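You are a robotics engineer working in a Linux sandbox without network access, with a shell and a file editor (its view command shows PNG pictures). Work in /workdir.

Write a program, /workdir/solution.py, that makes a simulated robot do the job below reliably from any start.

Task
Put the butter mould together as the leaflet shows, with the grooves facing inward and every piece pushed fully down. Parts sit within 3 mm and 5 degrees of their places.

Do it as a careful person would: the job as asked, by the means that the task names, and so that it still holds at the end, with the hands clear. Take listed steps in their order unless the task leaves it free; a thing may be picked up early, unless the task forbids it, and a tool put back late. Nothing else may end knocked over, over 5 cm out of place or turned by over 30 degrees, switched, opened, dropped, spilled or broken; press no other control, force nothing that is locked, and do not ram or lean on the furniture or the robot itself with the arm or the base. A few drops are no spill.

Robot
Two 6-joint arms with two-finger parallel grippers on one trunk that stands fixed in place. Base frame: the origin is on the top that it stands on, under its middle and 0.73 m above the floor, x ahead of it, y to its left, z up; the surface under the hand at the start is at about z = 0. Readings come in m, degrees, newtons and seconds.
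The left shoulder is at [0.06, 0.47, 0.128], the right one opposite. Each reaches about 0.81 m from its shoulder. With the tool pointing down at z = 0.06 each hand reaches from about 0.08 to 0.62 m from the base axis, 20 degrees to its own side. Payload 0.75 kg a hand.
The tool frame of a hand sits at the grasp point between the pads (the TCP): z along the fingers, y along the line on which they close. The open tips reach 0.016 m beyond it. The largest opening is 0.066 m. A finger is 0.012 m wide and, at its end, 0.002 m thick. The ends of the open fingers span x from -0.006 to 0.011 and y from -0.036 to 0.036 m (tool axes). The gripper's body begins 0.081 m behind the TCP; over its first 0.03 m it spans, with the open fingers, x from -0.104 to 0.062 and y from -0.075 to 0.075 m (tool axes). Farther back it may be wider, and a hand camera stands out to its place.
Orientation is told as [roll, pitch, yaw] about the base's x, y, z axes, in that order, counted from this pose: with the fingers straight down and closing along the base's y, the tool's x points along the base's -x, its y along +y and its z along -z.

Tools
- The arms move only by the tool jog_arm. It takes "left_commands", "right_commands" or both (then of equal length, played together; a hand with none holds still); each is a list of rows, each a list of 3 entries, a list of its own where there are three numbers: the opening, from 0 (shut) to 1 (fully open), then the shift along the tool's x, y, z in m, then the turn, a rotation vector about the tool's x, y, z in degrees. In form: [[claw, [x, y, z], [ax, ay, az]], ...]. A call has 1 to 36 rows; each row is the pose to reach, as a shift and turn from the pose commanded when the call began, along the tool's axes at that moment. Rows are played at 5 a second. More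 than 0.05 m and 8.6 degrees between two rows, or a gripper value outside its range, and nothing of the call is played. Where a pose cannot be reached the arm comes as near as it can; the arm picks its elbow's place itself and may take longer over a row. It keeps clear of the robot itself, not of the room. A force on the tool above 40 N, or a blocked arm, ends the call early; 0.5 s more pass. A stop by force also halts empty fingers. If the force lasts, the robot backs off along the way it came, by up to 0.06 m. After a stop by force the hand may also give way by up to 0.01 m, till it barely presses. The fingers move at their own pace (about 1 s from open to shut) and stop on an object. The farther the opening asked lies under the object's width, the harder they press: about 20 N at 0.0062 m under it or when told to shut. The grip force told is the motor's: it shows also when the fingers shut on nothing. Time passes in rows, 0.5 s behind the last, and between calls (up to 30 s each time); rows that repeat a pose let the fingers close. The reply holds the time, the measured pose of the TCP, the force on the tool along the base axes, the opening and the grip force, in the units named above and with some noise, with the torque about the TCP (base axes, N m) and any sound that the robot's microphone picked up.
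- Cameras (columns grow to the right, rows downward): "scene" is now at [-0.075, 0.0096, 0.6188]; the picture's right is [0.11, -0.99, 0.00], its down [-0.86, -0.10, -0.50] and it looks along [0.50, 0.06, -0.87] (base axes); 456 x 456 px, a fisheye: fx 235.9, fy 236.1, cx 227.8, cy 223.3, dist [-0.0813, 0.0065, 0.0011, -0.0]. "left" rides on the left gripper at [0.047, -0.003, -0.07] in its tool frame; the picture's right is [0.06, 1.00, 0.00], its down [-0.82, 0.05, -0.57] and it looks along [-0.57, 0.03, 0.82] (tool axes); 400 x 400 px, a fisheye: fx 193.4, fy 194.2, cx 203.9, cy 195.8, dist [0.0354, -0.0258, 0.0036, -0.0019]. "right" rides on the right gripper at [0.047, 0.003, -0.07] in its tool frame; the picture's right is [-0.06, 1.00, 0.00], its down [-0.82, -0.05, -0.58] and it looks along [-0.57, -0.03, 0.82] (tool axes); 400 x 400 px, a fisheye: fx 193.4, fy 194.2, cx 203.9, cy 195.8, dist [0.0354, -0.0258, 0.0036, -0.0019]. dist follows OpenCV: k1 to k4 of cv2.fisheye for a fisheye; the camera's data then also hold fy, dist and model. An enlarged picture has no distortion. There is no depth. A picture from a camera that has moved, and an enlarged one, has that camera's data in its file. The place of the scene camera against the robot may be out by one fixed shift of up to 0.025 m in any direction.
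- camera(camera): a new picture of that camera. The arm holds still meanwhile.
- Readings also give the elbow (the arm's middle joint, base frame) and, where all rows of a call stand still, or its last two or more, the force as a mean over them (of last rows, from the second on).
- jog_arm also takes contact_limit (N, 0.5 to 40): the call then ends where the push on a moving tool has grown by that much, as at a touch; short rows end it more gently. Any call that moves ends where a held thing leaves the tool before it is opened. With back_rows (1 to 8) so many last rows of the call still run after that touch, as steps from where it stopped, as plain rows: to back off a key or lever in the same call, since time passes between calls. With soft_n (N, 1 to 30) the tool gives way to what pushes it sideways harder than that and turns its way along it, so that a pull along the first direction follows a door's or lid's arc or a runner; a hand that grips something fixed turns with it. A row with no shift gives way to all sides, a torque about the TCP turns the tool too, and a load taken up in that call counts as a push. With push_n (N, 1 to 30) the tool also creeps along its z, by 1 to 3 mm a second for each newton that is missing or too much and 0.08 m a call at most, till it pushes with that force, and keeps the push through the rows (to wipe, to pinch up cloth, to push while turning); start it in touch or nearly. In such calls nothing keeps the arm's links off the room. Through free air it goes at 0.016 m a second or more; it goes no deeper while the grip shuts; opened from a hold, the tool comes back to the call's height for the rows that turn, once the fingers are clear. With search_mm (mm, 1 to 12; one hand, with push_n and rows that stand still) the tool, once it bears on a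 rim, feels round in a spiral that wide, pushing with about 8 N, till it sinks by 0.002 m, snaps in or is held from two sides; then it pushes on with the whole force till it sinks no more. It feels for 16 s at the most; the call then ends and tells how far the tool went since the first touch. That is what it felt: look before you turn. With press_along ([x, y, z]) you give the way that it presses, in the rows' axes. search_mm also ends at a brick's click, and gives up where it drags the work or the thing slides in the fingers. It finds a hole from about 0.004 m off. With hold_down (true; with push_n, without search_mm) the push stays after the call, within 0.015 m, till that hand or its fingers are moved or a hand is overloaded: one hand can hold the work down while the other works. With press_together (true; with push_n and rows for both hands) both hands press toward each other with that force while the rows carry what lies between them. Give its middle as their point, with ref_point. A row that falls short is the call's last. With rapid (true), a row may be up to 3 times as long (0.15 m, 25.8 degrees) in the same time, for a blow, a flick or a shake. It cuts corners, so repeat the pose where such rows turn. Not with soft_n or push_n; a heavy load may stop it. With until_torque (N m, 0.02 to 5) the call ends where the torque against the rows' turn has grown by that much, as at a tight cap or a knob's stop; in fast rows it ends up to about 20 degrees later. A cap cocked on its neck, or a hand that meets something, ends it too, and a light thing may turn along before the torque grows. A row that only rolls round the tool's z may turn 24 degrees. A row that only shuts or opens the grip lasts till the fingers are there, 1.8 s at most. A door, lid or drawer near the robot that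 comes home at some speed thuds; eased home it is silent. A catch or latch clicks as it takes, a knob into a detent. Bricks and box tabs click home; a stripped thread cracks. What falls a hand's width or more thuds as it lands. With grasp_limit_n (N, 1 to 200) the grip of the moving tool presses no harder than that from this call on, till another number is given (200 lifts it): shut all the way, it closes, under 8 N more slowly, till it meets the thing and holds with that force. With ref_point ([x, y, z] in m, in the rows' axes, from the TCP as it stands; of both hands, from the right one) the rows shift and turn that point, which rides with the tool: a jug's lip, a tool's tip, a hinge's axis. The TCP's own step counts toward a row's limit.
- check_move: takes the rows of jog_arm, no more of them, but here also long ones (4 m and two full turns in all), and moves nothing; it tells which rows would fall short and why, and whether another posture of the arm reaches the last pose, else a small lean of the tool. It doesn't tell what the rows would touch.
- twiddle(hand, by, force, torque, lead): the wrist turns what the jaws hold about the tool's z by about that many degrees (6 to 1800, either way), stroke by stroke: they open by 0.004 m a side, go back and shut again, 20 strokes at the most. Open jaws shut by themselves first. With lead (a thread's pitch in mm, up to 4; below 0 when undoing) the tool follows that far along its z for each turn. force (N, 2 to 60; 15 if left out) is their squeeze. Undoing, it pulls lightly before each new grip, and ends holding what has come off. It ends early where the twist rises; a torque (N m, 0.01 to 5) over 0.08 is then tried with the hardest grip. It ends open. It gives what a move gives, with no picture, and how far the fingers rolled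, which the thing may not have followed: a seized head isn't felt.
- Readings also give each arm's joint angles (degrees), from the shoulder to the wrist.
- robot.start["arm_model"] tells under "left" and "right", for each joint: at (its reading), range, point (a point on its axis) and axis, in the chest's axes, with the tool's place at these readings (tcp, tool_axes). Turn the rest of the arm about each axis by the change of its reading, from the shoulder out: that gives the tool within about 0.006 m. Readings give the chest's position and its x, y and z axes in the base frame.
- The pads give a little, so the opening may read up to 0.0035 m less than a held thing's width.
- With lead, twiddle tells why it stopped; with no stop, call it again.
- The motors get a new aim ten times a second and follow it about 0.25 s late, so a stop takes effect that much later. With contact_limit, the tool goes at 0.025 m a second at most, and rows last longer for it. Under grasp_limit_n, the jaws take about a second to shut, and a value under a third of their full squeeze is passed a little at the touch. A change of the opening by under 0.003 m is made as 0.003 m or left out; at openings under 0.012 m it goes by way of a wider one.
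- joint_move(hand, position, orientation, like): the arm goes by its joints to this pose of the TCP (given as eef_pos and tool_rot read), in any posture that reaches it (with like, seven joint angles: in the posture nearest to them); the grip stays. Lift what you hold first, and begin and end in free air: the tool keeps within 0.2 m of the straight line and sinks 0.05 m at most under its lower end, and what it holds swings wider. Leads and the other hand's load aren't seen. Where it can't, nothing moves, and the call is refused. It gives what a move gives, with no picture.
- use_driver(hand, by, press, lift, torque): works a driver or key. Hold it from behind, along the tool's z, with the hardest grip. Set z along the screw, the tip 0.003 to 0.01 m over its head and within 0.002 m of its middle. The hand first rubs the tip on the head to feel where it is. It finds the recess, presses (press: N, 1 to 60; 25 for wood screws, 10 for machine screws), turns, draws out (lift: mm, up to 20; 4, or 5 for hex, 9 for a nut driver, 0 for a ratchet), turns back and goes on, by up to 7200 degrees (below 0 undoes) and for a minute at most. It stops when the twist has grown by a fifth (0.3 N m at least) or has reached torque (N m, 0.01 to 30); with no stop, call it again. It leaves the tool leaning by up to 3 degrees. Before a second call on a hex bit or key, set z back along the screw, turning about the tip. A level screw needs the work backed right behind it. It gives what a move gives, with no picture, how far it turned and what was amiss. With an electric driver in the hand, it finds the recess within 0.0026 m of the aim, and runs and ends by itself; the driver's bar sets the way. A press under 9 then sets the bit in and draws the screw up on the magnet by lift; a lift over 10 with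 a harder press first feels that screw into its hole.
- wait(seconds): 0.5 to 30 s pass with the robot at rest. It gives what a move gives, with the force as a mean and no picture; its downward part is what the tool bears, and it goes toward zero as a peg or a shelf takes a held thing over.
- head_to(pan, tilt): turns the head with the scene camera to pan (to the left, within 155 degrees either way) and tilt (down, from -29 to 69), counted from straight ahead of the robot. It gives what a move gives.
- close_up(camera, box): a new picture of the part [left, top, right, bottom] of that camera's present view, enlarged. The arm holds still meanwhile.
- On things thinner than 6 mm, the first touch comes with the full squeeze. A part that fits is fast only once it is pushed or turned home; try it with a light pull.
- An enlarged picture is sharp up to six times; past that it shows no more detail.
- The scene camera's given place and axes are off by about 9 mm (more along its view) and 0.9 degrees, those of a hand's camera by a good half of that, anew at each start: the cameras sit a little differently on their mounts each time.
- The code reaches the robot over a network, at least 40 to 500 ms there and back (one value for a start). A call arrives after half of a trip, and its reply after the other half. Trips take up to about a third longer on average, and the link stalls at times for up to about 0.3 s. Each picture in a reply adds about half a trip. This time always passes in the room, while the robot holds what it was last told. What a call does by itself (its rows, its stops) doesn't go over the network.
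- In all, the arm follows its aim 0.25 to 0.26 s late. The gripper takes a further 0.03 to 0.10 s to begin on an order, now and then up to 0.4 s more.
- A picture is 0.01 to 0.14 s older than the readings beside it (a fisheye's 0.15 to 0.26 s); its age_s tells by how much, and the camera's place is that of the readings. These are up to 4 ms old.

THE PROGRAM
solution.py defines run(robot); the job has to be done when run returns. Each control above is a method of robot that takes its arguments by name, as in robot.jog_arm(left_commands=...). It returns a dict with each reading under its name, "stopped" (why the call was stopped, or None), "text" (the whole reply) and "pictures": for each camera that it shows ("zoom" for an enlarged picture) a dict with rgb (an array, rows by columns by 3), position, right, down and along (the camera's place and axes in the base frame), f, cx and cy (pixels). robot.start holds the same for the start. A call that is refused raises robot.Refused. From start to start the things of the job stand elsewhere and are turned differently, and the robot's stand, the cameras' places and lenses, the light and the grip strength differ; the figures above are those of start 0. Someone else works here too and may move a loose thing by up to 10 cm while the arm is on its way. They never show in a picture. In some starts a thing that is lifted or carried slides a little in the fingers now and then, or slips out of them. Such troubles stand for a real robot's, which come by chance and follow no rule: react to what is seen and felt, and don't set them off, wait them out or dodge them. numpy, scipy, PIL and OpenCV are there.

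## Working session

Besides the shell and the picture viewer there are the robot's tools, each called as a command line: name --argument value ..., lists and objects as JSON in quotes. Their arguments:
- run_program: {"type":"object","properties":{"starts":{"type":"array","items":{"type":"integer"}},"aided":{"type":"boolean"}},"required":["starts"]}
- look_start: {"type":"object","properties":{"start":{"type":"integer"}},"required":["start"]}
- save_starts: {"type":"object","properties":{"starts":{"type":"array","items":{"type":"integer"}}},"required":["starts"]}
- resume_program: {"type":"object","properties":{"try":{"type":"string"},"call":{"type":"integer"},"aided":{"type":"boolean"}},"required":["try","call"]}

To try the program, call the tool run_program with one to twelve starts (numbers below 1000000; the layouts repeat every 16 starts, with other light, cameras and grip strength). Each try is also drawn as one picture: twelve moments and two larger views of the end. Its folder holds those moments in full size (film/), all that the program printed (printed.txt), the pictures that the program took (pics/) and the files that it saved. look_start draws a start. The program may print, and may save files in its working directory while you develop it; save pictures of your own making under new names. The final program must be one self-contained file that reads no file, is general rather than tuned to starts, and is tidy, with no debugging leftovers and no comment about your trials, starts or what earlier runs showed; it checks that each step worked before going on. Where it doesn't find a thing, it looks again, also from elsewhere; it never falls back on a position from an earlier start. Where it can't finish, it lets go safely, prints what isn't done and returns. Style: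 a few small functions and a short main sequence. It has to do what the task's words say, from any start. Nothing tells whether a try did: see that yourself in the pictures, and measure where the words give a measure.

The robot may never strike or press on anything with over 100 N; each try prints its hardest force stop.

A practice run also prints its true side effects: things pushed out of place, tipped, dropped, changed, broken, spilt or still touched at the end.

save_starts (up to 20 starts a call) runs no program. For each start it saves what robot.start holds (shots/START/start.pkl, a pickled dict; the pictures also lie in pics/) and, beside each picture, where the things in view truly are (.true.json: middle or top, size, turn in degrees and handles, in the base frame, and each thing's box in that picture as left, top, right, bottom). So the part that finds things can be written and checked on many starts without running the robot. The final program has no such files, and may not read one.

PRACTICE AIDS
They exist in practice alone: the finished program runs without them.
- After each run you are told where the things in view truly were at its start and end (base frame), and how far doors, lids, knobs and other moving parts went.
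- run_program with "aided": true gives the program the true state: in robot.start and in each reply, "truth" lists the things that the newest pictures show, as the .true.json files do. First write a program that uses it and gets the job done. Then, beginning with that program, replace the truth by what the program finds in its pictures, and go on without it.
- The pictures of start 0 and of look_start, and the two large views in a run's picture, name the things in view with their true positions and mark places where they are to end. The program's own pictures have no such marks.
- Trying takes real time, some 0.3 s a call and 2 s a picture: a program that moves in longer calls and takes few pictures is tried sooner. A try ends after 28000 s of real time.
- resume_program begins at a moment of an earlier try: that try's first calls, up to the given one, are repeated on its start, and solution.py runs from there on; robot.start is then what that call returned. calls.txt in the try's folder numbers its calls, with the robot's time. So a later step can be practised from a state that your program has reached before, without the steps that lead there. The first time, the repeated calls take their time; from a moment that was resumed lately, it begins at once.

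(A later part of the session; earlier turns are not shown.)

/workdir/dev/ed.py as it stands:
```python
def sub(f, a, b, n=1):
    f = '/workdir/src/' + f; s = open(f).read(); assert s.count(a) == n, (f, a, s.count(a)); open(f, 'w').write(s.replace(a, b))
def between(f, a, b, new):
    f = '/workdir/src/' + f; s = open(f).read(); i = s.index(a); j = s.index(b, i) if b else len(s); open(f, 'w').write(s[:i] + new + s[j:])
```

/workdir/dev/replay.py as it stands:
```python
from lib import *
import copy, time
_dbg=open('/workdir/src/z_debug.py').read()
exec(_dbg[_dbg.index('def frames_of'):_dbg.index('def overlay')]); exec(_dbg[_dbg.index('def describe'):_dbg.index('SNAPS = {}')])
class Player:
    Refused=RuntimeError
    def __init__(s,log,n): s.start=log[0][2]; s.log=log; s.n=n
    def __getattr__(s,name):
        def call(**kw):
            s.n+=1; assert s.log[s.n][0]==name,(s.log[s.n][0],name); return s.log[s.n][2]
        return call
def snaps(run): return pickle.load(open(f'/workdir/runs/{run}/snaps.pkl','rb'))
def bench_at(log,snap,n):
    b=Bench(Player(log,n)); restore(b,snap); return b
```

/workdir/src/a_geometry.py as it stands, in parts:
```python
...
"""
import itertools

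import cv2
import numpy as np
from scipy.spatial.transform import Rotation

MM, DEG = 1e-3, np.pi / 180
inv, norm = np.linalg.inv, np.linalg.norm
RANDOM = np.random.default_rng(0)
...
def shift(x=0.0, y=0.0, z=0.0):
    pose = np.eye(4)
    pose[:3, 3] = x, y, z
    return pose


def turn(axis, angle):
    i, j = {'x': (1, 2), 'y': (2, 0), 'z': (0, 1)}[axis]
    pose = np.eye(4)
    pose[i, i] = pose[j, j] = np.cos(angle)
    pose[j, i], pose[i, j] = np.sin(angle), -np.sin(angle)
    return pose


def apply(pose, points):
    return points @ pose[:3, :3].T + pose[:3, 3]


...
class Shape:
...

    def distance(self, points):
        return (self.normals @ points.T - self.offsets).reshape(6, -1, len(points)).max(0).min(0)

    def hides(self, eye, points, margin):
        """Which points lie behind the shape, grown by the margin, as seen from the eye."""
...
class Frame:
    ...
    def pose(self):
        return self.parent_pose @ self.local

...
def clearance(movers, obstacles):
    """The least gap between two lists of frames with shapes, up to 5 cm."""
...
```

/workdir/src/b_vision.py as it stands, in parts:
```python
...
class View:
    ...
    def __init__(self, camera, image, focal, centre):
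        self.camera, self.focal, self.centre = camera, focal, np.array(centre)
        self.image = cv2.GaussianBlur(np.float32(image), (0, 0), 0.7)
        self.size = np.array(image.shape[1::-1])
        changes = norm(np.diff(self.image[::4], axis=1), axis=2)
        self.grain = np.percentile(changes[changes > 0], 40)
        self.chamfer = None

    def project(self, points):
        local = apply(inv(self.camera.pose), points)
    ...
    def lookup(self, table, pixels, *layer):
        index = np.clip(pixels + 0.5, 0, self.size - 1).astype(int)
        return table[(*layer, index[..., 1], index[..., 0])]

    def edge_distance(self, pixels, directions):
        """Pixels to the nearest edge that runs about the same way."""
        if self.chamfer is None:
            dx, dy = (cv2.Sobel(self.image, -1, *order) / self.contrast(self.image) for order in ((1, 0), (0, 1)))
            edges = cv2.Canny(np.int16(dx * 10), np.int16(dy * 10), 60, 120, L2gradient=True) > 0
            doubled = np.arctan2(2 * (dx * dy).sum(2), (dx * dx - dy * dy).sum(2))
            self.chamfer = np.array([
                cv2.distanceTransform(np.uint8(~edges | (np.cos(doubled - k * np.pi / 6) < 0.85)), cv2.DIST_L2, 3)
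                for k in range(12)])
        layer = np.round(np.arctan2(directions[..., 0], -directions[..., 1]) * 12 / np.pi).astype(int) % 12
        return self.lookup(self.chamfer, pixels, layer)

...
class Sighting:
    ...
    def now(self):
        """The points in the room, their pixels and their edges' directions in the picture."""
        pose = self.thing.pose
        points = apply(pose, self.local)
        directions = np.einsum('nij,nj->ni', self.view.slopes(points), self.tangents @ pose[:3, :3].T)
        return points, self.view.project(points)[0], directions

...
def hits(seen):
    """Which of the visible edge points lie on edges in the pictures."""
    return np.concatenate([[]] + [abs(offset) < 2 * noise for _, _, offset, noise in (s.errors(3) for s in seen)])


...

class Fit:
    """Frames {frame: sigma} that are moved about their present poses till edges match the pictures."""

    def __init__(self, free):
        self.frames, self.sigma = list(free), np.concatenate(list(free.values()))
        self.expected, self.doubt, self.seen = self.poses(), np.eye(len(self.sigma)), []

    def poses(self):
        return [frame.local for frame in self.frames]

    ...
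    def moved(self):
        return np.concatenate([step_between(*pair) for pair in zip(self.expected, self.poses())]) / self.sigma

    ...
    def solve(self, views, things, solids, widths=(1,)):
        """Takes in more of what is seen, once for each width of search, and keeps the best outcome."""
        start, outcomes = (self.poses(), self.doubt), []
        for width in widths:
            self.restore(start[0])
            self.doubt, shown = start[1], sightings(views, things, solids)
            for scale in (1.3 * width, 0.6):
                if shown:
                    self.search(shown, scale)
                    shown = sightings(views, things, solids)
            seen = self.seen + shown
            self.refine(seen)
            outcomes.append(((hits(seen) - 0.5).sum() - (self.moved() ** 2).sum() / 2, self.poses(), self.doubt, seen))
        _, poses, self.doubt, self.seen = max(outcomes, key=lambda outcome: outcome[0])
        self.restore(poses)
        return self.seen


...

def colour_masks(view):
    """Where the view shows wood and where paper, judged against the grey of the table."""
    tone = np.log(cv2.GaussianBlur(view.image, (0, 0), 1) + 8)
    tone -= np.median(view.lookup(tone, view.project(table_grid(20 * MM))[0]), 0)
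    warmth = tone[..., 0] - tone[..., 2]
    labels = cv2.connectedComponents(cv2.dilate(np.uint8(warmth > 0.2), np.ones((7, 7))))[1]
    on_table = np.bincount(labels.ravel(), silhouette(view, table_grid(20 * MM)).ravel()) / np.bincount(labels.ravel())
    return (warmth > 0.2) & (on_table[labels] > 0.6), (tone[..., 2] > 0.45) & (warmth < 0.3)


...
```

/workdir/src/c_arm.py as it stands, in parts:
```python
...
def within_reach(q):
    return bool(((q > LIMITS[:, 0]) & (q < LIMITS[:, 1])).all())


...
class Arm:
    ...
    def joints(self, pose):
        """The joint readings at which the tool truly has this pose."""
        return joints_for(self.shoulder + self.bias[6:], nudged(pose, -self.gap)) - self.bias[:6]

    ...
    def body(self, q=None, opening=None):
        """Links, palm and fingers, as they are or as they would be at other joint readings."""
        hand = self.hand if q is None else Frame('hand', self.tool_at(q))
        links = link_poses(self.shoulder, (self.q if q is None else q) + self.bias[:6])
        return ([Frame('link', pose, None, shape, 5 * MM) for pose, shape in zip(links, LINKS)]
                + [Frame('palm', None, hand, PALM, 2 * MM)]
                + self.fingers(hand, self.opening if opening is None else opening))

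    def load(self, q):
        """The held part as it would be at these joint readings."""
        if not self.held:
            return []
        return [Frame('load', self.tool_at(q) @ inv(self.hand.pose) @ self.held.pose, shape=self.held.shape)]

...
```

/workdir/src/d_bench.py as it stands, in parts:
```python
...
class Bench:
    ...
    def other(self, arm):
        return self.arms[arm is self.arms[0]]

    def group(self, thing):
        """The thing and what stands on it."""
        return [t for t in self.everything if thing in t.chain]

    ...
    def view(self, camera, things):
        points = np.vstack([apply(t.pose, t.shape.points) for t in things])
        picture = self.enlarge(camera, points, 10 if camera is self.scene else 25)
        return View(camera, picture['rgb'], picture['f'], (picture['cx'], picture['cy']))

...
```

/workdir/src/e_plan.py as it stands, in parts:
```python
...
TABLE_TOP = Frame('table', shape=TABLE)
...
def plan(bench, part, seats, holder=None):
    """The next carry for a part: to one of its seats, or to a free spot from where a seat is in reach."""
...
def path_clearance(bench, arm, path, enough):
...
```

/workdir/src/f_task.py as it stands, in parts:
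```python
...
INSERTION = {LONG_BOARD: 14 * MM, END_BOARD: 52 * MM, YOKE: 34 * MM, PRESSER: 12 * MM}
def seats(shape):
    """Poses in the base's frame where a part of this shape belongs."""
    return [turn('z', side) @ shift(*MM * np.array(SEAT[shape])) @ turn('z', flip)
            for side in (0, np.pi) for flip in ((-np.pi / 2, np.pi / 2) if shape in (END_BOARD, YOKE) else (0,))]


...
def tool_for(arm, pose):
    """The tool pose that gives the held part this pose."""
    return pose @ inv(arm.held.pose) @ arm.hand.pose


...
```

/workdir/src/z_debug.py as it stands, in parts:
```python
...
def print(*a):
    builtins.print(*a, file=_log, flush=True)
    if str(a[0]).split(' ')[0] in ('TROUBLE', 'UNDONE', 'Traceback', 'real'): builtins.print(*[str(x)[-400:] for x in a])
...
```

```bash
cd /workdir; cat > dev/v1.py <<'E'
from replay import *
run='020_start18'; log=load(run); S=snaps(run)
print([k for k in S if k[0]=='advance'])
k=[k for k in S if k[0]=='advance'][1]
b=bench_at(log,S[k],k[1]); arm=b.arms[0]
print('q',arm.q/DEG, arm.hand.pose[:3,3])
for t in b.everything: print(t.name,t.pose[:3,3],np.arctan2(t.pose[1,0],t.pose[0,0])/DEG)
part=arm.held; base=b.base.pose
free=[(base@s,INSERTION[part.shape]+22*MM) for s in seats(part.shape)]
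cost,arm,grasp,(pose,_)=plan(b,part,free,arm)
goal=arm.joints(tool_for(arm,shift(z=.036)@pose)); print('goal',goal/DEG,cost)
for q in (arm.q,goal):
    for o in b.things+b.fixtures+[TABLE_TOP]+b.other(arm).body():
        c=clearance(arm.body(q)[1:]+arm.load(q),[o])
        if c<.05: print('  ',o.name,round(c*1000,1))
    print()
lift = np.array([0, -1, 0, 0, 1, 0]) * DEG
for k in (0,4,8,14,22):
    r=[arm.q,arm.q+k*lift,goal+k*lift,goal]
    print(k,[within_reach(q) for q in r],[round(path_clearance(b,arm,r[i:i+2],-1)*1000,1) for i in range(3)])
run='020_start23'; log=load(run)
for i,l in enumerate(log):
    if 'refused' in l[2]:
        print(i,l[1],l[2]); 
        for j in range(i-1,0,-1):
            if 'right_eef_pos' in log[j][2]: print(log[j][2]['right_eef_pos'],log[j][2]['right_tool_rot'],log[j][2]['right_joint angles'],log[j][2]['left_eef_pos']); break
E
cd dev; OMP_NUM_THREADS=1 python v1.py
```

```text
[('advance', 29), ('advance', 56), ('advance', 63), ('advance', 70)]
q [ -62.511  -25.93   142.793  -28.273   44.845 -114.373] [0.089 0.261 0.094]
leaflet [ 0.518 -0.117 -0.   ] -83.25597773564047
base [ 0.234 -0.158 -0.   ] -54.114389694725176
rack [0.143 0.229 0.   ] -109.02144524938262
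long board [0.086 0.252 0.045] -109.75203600102992
long board [0.144 0.229 0.006] -109.0082951142385
presser [ 0.227 -0.373 -0.   ] -177.42489797937506
yoke [ 0.008 -0.298  0.   ] -155.07223208722073
yoke [ 0.448 -0.417 -0.   ] 161.51972266484492
end board [0.22  0.266 0.006] -109.43711638507168
end board [0.181 0.152 0.006] -109.0207975107143
goal [-75.67   52.285  44.954  14.124  53.56  154.369] 1.3106413257396865
   rack 28.2
   long board 34.3
   foot 15.5
   table 44.3

   base 22.0

0 [True, True, True, True] [np.float64(15.5), np.float64(-5.0), np.float64(22.0)]
4 [True, True, True, True] [np.float64(11.6), np.float64(-3.5), np.float64(22.0)]
8 [True, True, True, True] [np.float64(5.3), np.float64(5.3), np.float64(22.0)]
14 [True, True, True, True] [np.float64(0.2), np.float64(0.2), np.float64(22.0)]
22 [True, True, True, True] [np.float64(-0.9), np.float64(6.2), np.float64(22.0)]
532 {'hand': 'right', 'position': [0.39717272701990464, -0.03401391245116839, 0.23748518589196813], 'orientation': [-1.6550456540595428, 18.818165888887858, -173.84290666621044], 'like': [57.10466604477348, 33.48821552899567, 0.0, 40.74400106624622, -13.437234263849009, 92.29381745537731, -131.4600939444764]} {'refused': 'it found no way there; nothing moved'}
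[0.1743, 0.0307, 0.1448] [-1.7, 19.9, -83.0] [73.5, 19.9, 0.0, 81.2, 10.6, 61.7, 152.5] [0.2976, 0.5106, 0.2409]
541 {'hand': 'right', 'position': [0.409563987008131, -0.01595168728829719, 0.20383550404142958], 'orientation': [-1.9511376075875417, 19.406125008309616, -172.4585931496705], 'like': [57.00595208218154, 37.29253809597328, 0.0, 40.78995763866889, -13.323434748409024, 87.60282797741009, -131.98844925193464]} {'refused': 'it found no way there; nothing moved'}
[0.1683, 0.0139, 0.1739] [-2.1, 19.3, -82.2] [73.5, 16.0, 0.0, 81.3, 10.6, 66.2, 152.5] [0.2975, 0.5108, 0.2412]
550 {'hand': 'right', 'position': [0.40872932278363794, -0.016701599242546435, 0.2011320566700387], 'orientation': [-1.4974754529974583, 19.011674700489134, -172.51218673766135], 'like': [57.04836360878294, 37.492450859701, 0.0, 40.86389311643266, -13.358594232527496, 87.95902850095783, -131.8214552629499]} {'refused': 'it found no way there; nothing moved'}
[0.1626, -0.0023, 0.2067] [-1.9, 19.8, -81.6] [73.5, 11.7, 0.0, 81.2, 10.6, 70.0, 152.6] [0.2974, 0.5109, 0.2412]
```

```bash
cd /workdir; grep -n -A32 "PLAN yoke" runs/020_start16/debug.txt | grep -v arrive | head -44 | cut -c1-170; echo; grep -n -A22 "PLAN end board right" runs/020_start21/debug.txt | grep -v arrive| head -12 | cut -c1-170; cat dev/u4.py
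```

```text
130:PLAN yoke right 0.55 tilt 10 [0.16 0.02 0.05]
131-    look 316: scene y 295/0.91 | right y 194/1.00  moved 
132-  pick [ 0.02  4.98 31.59 -0.94 -0.56  0.06]
136-    look 325: scene y 257/0.93 | right y 118/0.99  moved 
137-  pick [-1.63 -2.93  2.91 -0.04  0.31  0.05]
140-    look 332: scene y 259/0.90 | right y 112/1.00  moved 
141-  pick [ 3.29  1.42 -2.01  0.1  -0.1  -0.06]
145-    look 341: scene y 252/0.96 | right y 117/0.99  moved 
146-  pick [-1.57 -4.14  1.12 -0.51  0.01  0.41]
149-TROUBLE cannot get over the yoke
150-advance 351
151-    survey 352: scene l 141/0.96 b 471/0.75 r 949/0.74 l 352/0.73 l 348/0.91 p 311/0.96 y 305/0.95 y 298/0.91 e 106/0.92 e 78/0.81 lost [] []
152:PLAN yoke right 0.54 tilt 10 [0.16 0.02 0.05]
153-    look 360: scene y 293/0.88 | right y 200/1.00  moved 
154-  pick [-4.25  3.54 33.48  0.25  0.87  0.04]
158-    look 369: scene y 255/0.94 | right y 110/0.99  moved 
159-  pick [ 3.58  1.32 -4.11 -0.06  0.06 -0.44]
162-    look 376: scene y 250/0.90 | right y 114/1.00  moved 
163-  pick [ 0.62  0.52 -2.48 -0.15 -0.02  0.12]
166-    look 383: scene y 253/0.91 | right y 207/0.99  moved right hand 2.6
167-  pick [-2.73 -1.89  3.8  -1.65 -1.81 -0.14]
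170-TROUBLE cannot get over the yoke
171-advance 393
172-    survey 394: scene l 141/0.96 b 471/0.76 r 949/0.74 l 352/0.72 l 348/0.91 p 311/0.95 y 305/0.95 y 298/0.91 e 106/0.92 e 78/0.83 lost [] []
173:PLAN yoke right 0.53 tilt 10 [0.16 0.02 0.05]
174-    look 402: scene y 297/0.88 | right y 201/0.99  moved 
175-  pick [-6.3   5.09 32.66 -0.21  0.45  0.22]
178-    look 409: scene y 250/0.93 | right y 115/0.98  moved 
179-  pick [ 0.75 -2.64 -1.62 -0.28  0.14 -0.14]
181-    look 414: scene y 251/0.90 | right y 114/0.97  moved 
182-  pick [ 0.21  0.14 -1.66  0.26 -0.06  0.04]
183-  closed 0.017 32.7 [-0.76 -0.99 -0.23  0.11  0.09  0.11]
184-  lifted 0.9906542056074766 [ 1.76 -0.2  -2.48  0.39 -0.24 -0.17]
185-    look 426: scene b 213/0.84 l 137/0.89 l 27/0.93 y 107/0.98 | right b 131/0.70 l 97/0.95 l 116/1.00 e 35/0.97 e 42/0.95 y 121/0.94 | left b 257/0.54 l 182/0.88 l 1
186-  hover [-4.63 -0.21 17.63 -0.78  1.08 -0.93] goal [-0.18 -0.62 -0.   -0.   -0.    0.15]
190-    look 436: scene b 207/0.88 l 108/0.94 l 12/1.00 e 4/1.00 y 106/0.92 | right b 125/0.69 l 21/0.90 l 113/0.97 e 28/0.96 e 8/1.00 y 113/0.93 | left b 234/0.67 l 185/
191-  hover [ 0.8  -0.89 -1.91 -1.21 -0.12  0.83] goal [-0.19 -0.37  0.   -0.   -0.    0.19]
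196-  down [ 0.89 -0.51 26.95 -0.1  -0.1   0.3 ] 1.3
197-  down [ 0.79 -0.43 14.76 -0.11  0.01  0.26] 1.9
198-  down [ 0.94 -0.67  3.17 -0.13  0.01  0.31] 1.3
199-  down [-0.84 -0.63 -0.36 -0.04  0.42  0.31] 9.4
200-    look 452: scene b 203/0.96 l 94/0.81 e 10/1.00 y 81/0.90 | right b 80/0.96 l 4/0.75 l 107/0.92 e 32/0.94 y 116/0.94 | left b 206/0.85 l 148/0.87 l 137/0.93 e 75/0
201-  seat [-0.4  -0.74 -0.77  0.27  0.57  0.19]
202-    look 459: scene b 189/0.91 l 105/0.90 y 80/0.99 e 17/0.88 | right b 149/0.81 l 59/0.86 l 128/0.95 y 137/0.98 e 67/0.97 e 5/1.00 | left b 258/0.83 l 149/0.87 l 139

107:PLAN end board right 0.28 tilt 0 [ 0.21 -0.1   0.03]
108-    look 273: scene e 160/0.84 | right e 137/0.96  moved 
109-  pick [ 0.84  2.89 30.1   0.04  0.91  0.92]
111-    look 278: scene e 90/1.00 | right e 137/0.99  moved 
112-  pick [ 0.09 -1.79 -1.3  -0.3   0.47 -0.54]
115-    look 285: scene e 88/0.98 | right e 137/0.99  moved 
116-  pick [-0.08 -0.99 -3.97 -0.25  0.8  -0.11]
118-    look 290: scene e 87/1.00 | right e 137/0.99  moved 
119-  pick [ 0.95 -1.19 -1.99 -0.11  0.08 -0.11]
121-TROUBLE cannot get over the end board
122-advance 298
123-    survey 299: scene l 142/0.98 b 544/0.68 r 951/0.76 l 257/0.97 l 339/0.89 p 314/0.89 y 294/0.96 y 297/0.91 e 121/0.86 e 160/1.00 lost [] []
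from replay import *
_acc=Bench.accept; last={}
def acc(self,fit,seen,arms,wanted):
    last['seen']=seen; last['fit']=fit; return seen
Bench.accept=acc
ims=[]
for a in sys.argv[1:]:
    run,n=a.split(':'); n=int(n); log=load(run); v=snaps(run)['look',n]
    b=bench_at(log,v[0],n); _l=b.scene.local
    _solve=Fit.solve
    def solve(self,*a):
        seen=_solve(self,*a); last['im']=np.hstack([cv2.resize(overlay(x,seen,2),(600,600)) for x in dict.fromkeys(q.view for q in seen)]); last['d']=describe(seen); last['m']=self.moved()*self.sigma; return seen
    Fit.solve=solve
    b.look([b.arms[i] for i in v[1]],frames_of(b)[v[2]]); Fit.solve=_solve
    print(a,last['d']); 
    for f,m in zip(last['fit'].frames,last['m'].reshape(-1,6)): print('   ',f.name,(m/spread(1,1)).round(1))
    ims.append(last['im'])
w=max(i.shape[1] for i in ims)
Image.fromarray(np.vstack([np.pad(i,((0,0),(0,w-i.shape[1]),(0,0))) for i in ims])).save('/tmp/a.png')
```

```bash
cd /workdir/dev; OMP_NUM_THREADS=1 python u4.py 020_start16:325 020_start16:332
```

```text
020_start16:325 scene y 255/0.94 | right y 118/0.97
    yoke [ 0.6  0.4 -0.   0.   0.  -0.1]
    scene [ 0.   0.2 -0.1 -0.  -0.   0. ]
    right hand [-0.8 -1.9  2.3  0.  -0.1  0.3]
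020_start16:332 scene y 254/0.90 | right y 110/1.00
    yoke [-0.9 -0.8  0.   0.   0.   0.1]
    scene [-0.1 -0.1 -0.  -0.1 -0.  -0. ]
    right hand [ 1.5  1.5 -2.6 -0.   0.  -0.1]
```

View /tmp/a.png

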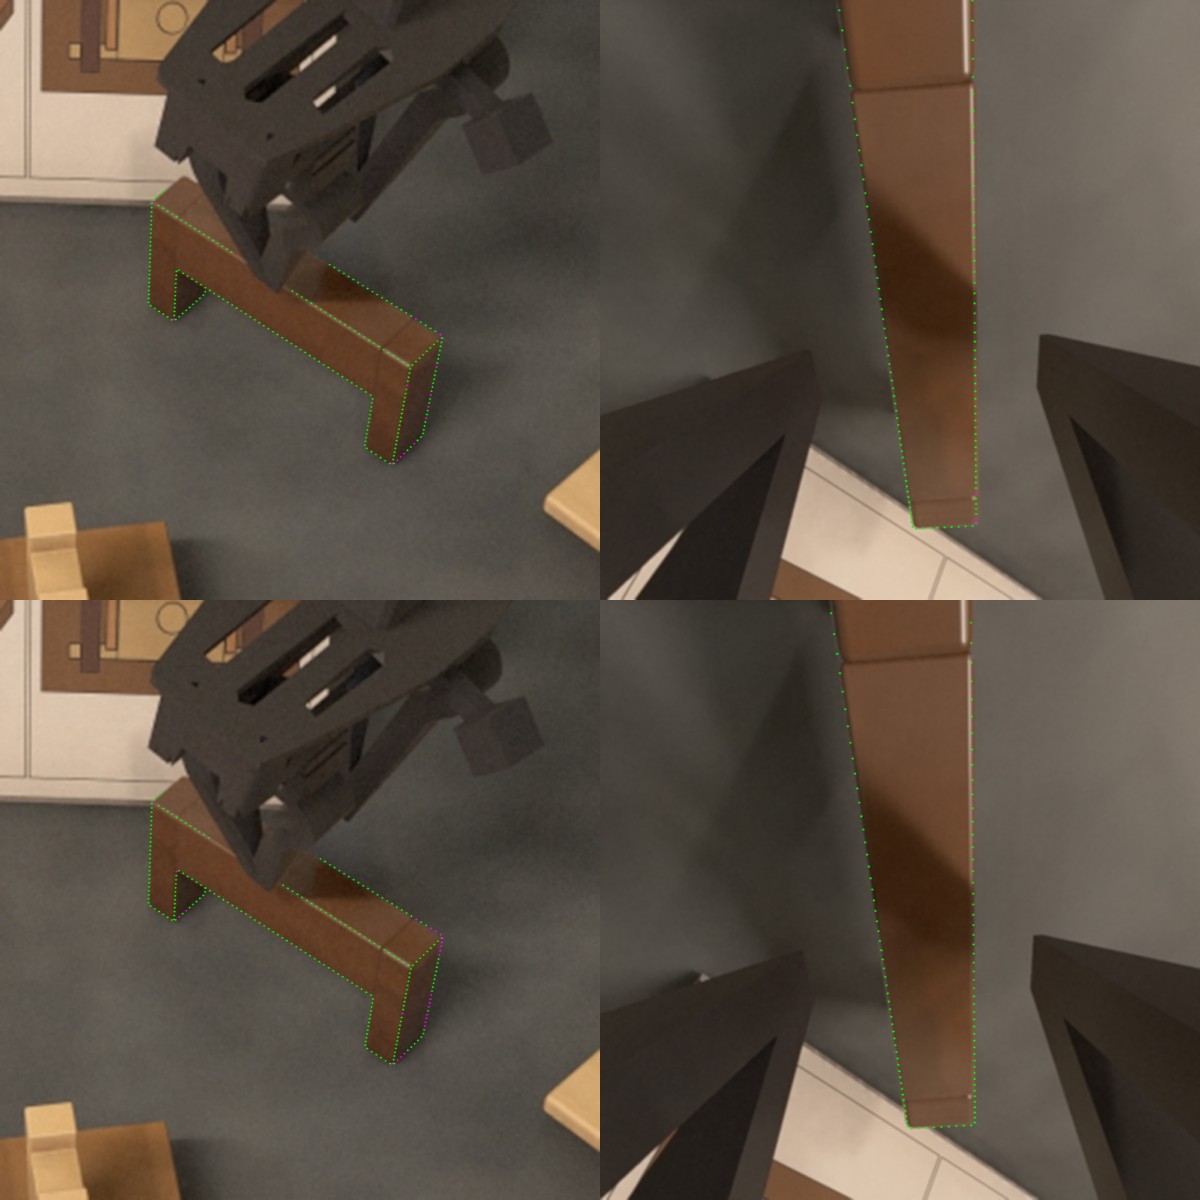

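```bash
cd /workdir; cp -r src src_v020; cat > dev/e1.py <<'E'
from ed import *
sub('a_geometry.py', '''import itertools

import cv2
import numpy as np
from scipy.spatial.transform import Rotation
''', '''import itertools
from collections import namedtuple

import cv2
import numpy as np
from scipy.sparse.csgraph import dijkstra
from scipy.spatial.transform import Rotation
''')
sub('a_geometry.py', '''    def distance(self, points):''', '''    def bottom(self, pose):
        return apply(pose, self.corners)[..., 2].min()

    def distance(self, points):''')
sub('b_vision.py', '''        self.chamfer = None

    def project''', '''        self.chamfer, self.taken = None, np.zeros(image.shape[:2], np.uint8)

    def project''')
sub('b_vision.py', '''    def edge_distance(self, pixels, directions):''', '''    def forget(self, seen):
        """Leaves the edges of known things out of later searches."""
        self.chamfer = None
        for _, pixels, directions in (s.now() for s in seen):
            cv2.polylines(self.taken, np.int32(pixels[:, None] + directions[:, None] * [[-2 * MM], [2 * MM]] + 0.5),
                          False, 1, 3)

    def edge_distance(self, pixels, directions):''')
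sub('b_vision.py', '''L2gradient=True) > 0
''', '''L2gradient=True) > 255 * self.taken
''')
sub('b_vision.py', '''class Fit:''', '''def evidence(seen):
    """By how many the hits outnumber the misses, apart from edges that known things have taken."""
    fresh = np.concatenate([[]] + [s.view.lookup(s.view.taken, s.now()[1]) == 0 for s in seen])
    return ((2 * hits(seen) - 1) * fresh).sum()


class Fit:''')
sub('b_vision.py', '''            outcomes.append(((hits(seen) - 0.5).sum() - (self.moved() ** 2).sum() / 2, self.poses(), self.doubt, seen))''',
 '''            outcomes.append((evidence(seen) - (self.moved() ** 2).sum(), self.poses(), self.doubt, seen))''')
between('b_vision.py', 'def colour_masks', None, '''def table_spots(view, step):
    """A grid over as much of the table as the view shows."""
    spots = np.array([(x, y, 0) for x in np.arange(-0.04, 0.7, step) for y in np.arange(-0.56, 0.561, step)])
    pixels = view.project(spots)[0]
    return spots[((pixels > 0) & (pixels < view.size)).all(1)]


def colour_masks(view):
    """Where the view shows wood and where paper, judged against the grey of the table."""
    table = table_spots(view, 20 * MM)
    tone = np.log(cv2.GaussianBlur(view.image, (0, 0), 1) + 8)
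    samples = view.lookup(tone, view.project(table)[0])
    cool = samples[:, 0] - samples[:, 2]
    tone -= np.median(samples[cool < np.percentile(cool, 25) + 0.15], 0)
    warmth = tone[..., 0] - tone[..., 2]
    labels = cv2.connectedComponents(cv2.dilate(np.uint8(warmth > 0.2), np.ones((7, 7))))[1]
    on_table = np.bincount(labels.ravel(), silhouette(view, table).ravel()) / np.bincount(labels.ravel())
    return (warmth > 0.2) & (on_table[labels] > 0.6), (tone[..., 2] > 0.45) & (warmth < 0.3)


def silhouette(view, points, canvas=None):
    canvas = np.zeros(view.size[::-1], np.uint8) if canvas is None else canvas
    return cv2.fillConvexPoly(canvas, cv2.convexHull(np.int32(view.project(points)[0].clip(-9999, 9999))), 1)


def candidates(view, group, mask, spots, count):
    """Poses, best first, that lay the top edges of a group of things within the mask and on edges."""
    points = np.vstack([apply(t.pose, t.shape.points) for t in group])
    tangents = np.vstack([t.shape.tangents @ t.pose[:3, :3].T for t in group])
    on_top = ~np.any([t.shape.hides(apply(inv(t.pose), np.array([0, 0, 1.0])), apply(inv(t.pose), points), t.margin)
                      for t in group], 0)
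    points, tangents, mask = points[on_top], tangents[on_top], cv2.dilate(np.uint8(mask), np.ones((7, 7)))
    spots = spots[view.lookup(mask, view.project(spots + points.mean(0) * [0, 0, 1])[0]) > 0]
    few, some = (np.linspace(0, len(points) - 1, n).astype(int) for n in (16, 120))
    found = []
    for yaw in np.arange(0, 360, 5) * DEG:
        turned, along = (apply(turn('z', yaw), a) for a in (points, tangents))
        near = spots[view.lookup(mask, view.project(spots[:, None] + turned[few])[0]).mean(1) > 0.8]
        pixels = view.project(near[:, None] + turned[some])[0]
        directions = view.project(near[:, None] + turned[some] + along[some] * MM)[0] - pixels
        cost = np.minimum(view.edge_distance(pixels, directions), 6).mean(1) - 6 * view.lookup(mask, pixels).mean(1)
        found += [(cost[i], yaw, near[i]) for i in np.argsort(cost)[:count]]
    kept = []
    for _, yaw, spot in sorted(found, key=lambda f: f[0]):
        if len(kept) < count and all(norm(spot - s) > 12 * MM or np.cos(yaw - y) < 0.97 for y, s in kept):
            kept.append((yaw, spot))
    return [shift(*spot) @ turn('z', yaw) @ group[0].pose for yaw, spot in kept]
''')
E
cd dev && python e1.py; cat t9.py | head -40; cat t10.py | head -30; ls /workdir/runs | head -60 | tr '\n' ' '
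```

```text
from lib import *
import time
class Fake:
    def __init__(s,log): s.start=log[0][2]
def bench_for(s):
    log=survey_log(s); b=Bench(Fake(log))
    for a in b.arms: a.read(log[3][2])
    ps=[log[j][2]['pictures']['zoom'] for j in (9,6,5,7,8,10)]
    b.scene.local=camera_pose(ps[0]); v=mosaic(b.scene,ps); b.overview=lambda: v
    b.survey(); return b
if __name__=='__main__':
  for s in range(16):
    b=bench_for(s); t=time.time(); out=[]
    for parts in (b.long_boards,b.end_boards,b.yokes,[b.presser]):
        for part in parts:
            o=''
            for k in range(3):
                rise = ENTRY_HEIGHT[part.shape] - SEAT_HEIGHT[part.shape] + 22 * MM
                free = [(b.base.pose @ seat, rise) for seat in seats(b, part.shape) if all(norm(seat[:2, 3] - p.local[:2, 3]) > 0.02 for p in parts if p.parent is b.base)]
                try: cost, arm, grasp, (pose, _) = plan(b, part, free)
                except Trouble as e: o+='FAIL'; part.put(free[0][0],b.base); break
                o+='%s%d(%.1f)'%(arm.name[0].upper(),round(np.arccos(-grasp[2, 2]) / DEG),cost)
                part.put(pose,b.base if pose[2,3]>.01 else None)
                if part.parent: break
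            out.append(o)
    print(s,[x.name for x in b.lost],' '.join(out),'%.1f'%(time.time()-t))
from lib import *
from t9 import bench_for
import time
B={}
for s in range(16):
    t=time.time(); b=bench_for(s); t1=time.time()-t; v=b.overview()
    seen=sightings(v,b.things,b.solids()); tb=truth_bench(s,survey_log(s))
    d=tb.base.pose[:3,3]-b.base.pose[:3,3]
    err=[min(norm(y.pose[:3,3]-x.pose[:3,3]-d) for y in tb.things if y.shape is x.shape)*1000 for x in b.things[1:]]
    t=time.time(); b.survey()
    print(s,'%.1f %.1f'%(t1,time.time()-t),[x.name for x in b.lost],np.round([support([q]) for q in seen],2),np.round(err))
002_start3 003_start3 004_start3 005_start3 006_start3 007_start3 008_start3 009_start3 010_start3 011_start0 011_start1 011_start2 011_start3 011_start4 011_start5 011_start6 011_start7 012_start10 012_start11 012_start12 012_start13 012_start14 012_start15 012_start8 012_start9 013_start1 013_start10 013_start11 013_start12 014_start1 014_start10 015_start1 015_start10 015_start11 015_start12 016_start1 016_start10 017_start1 017_start10 017_start11 017_start12 018_start1 018_start10 018_start11 018_start12 019_start16 019_start18 019_start19 019_start20 019_start21 019_start22 019_start23 019_start24 020_start16 020_start18 020_start19 020_start20 020_start21 020_start22 020_start23 
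```

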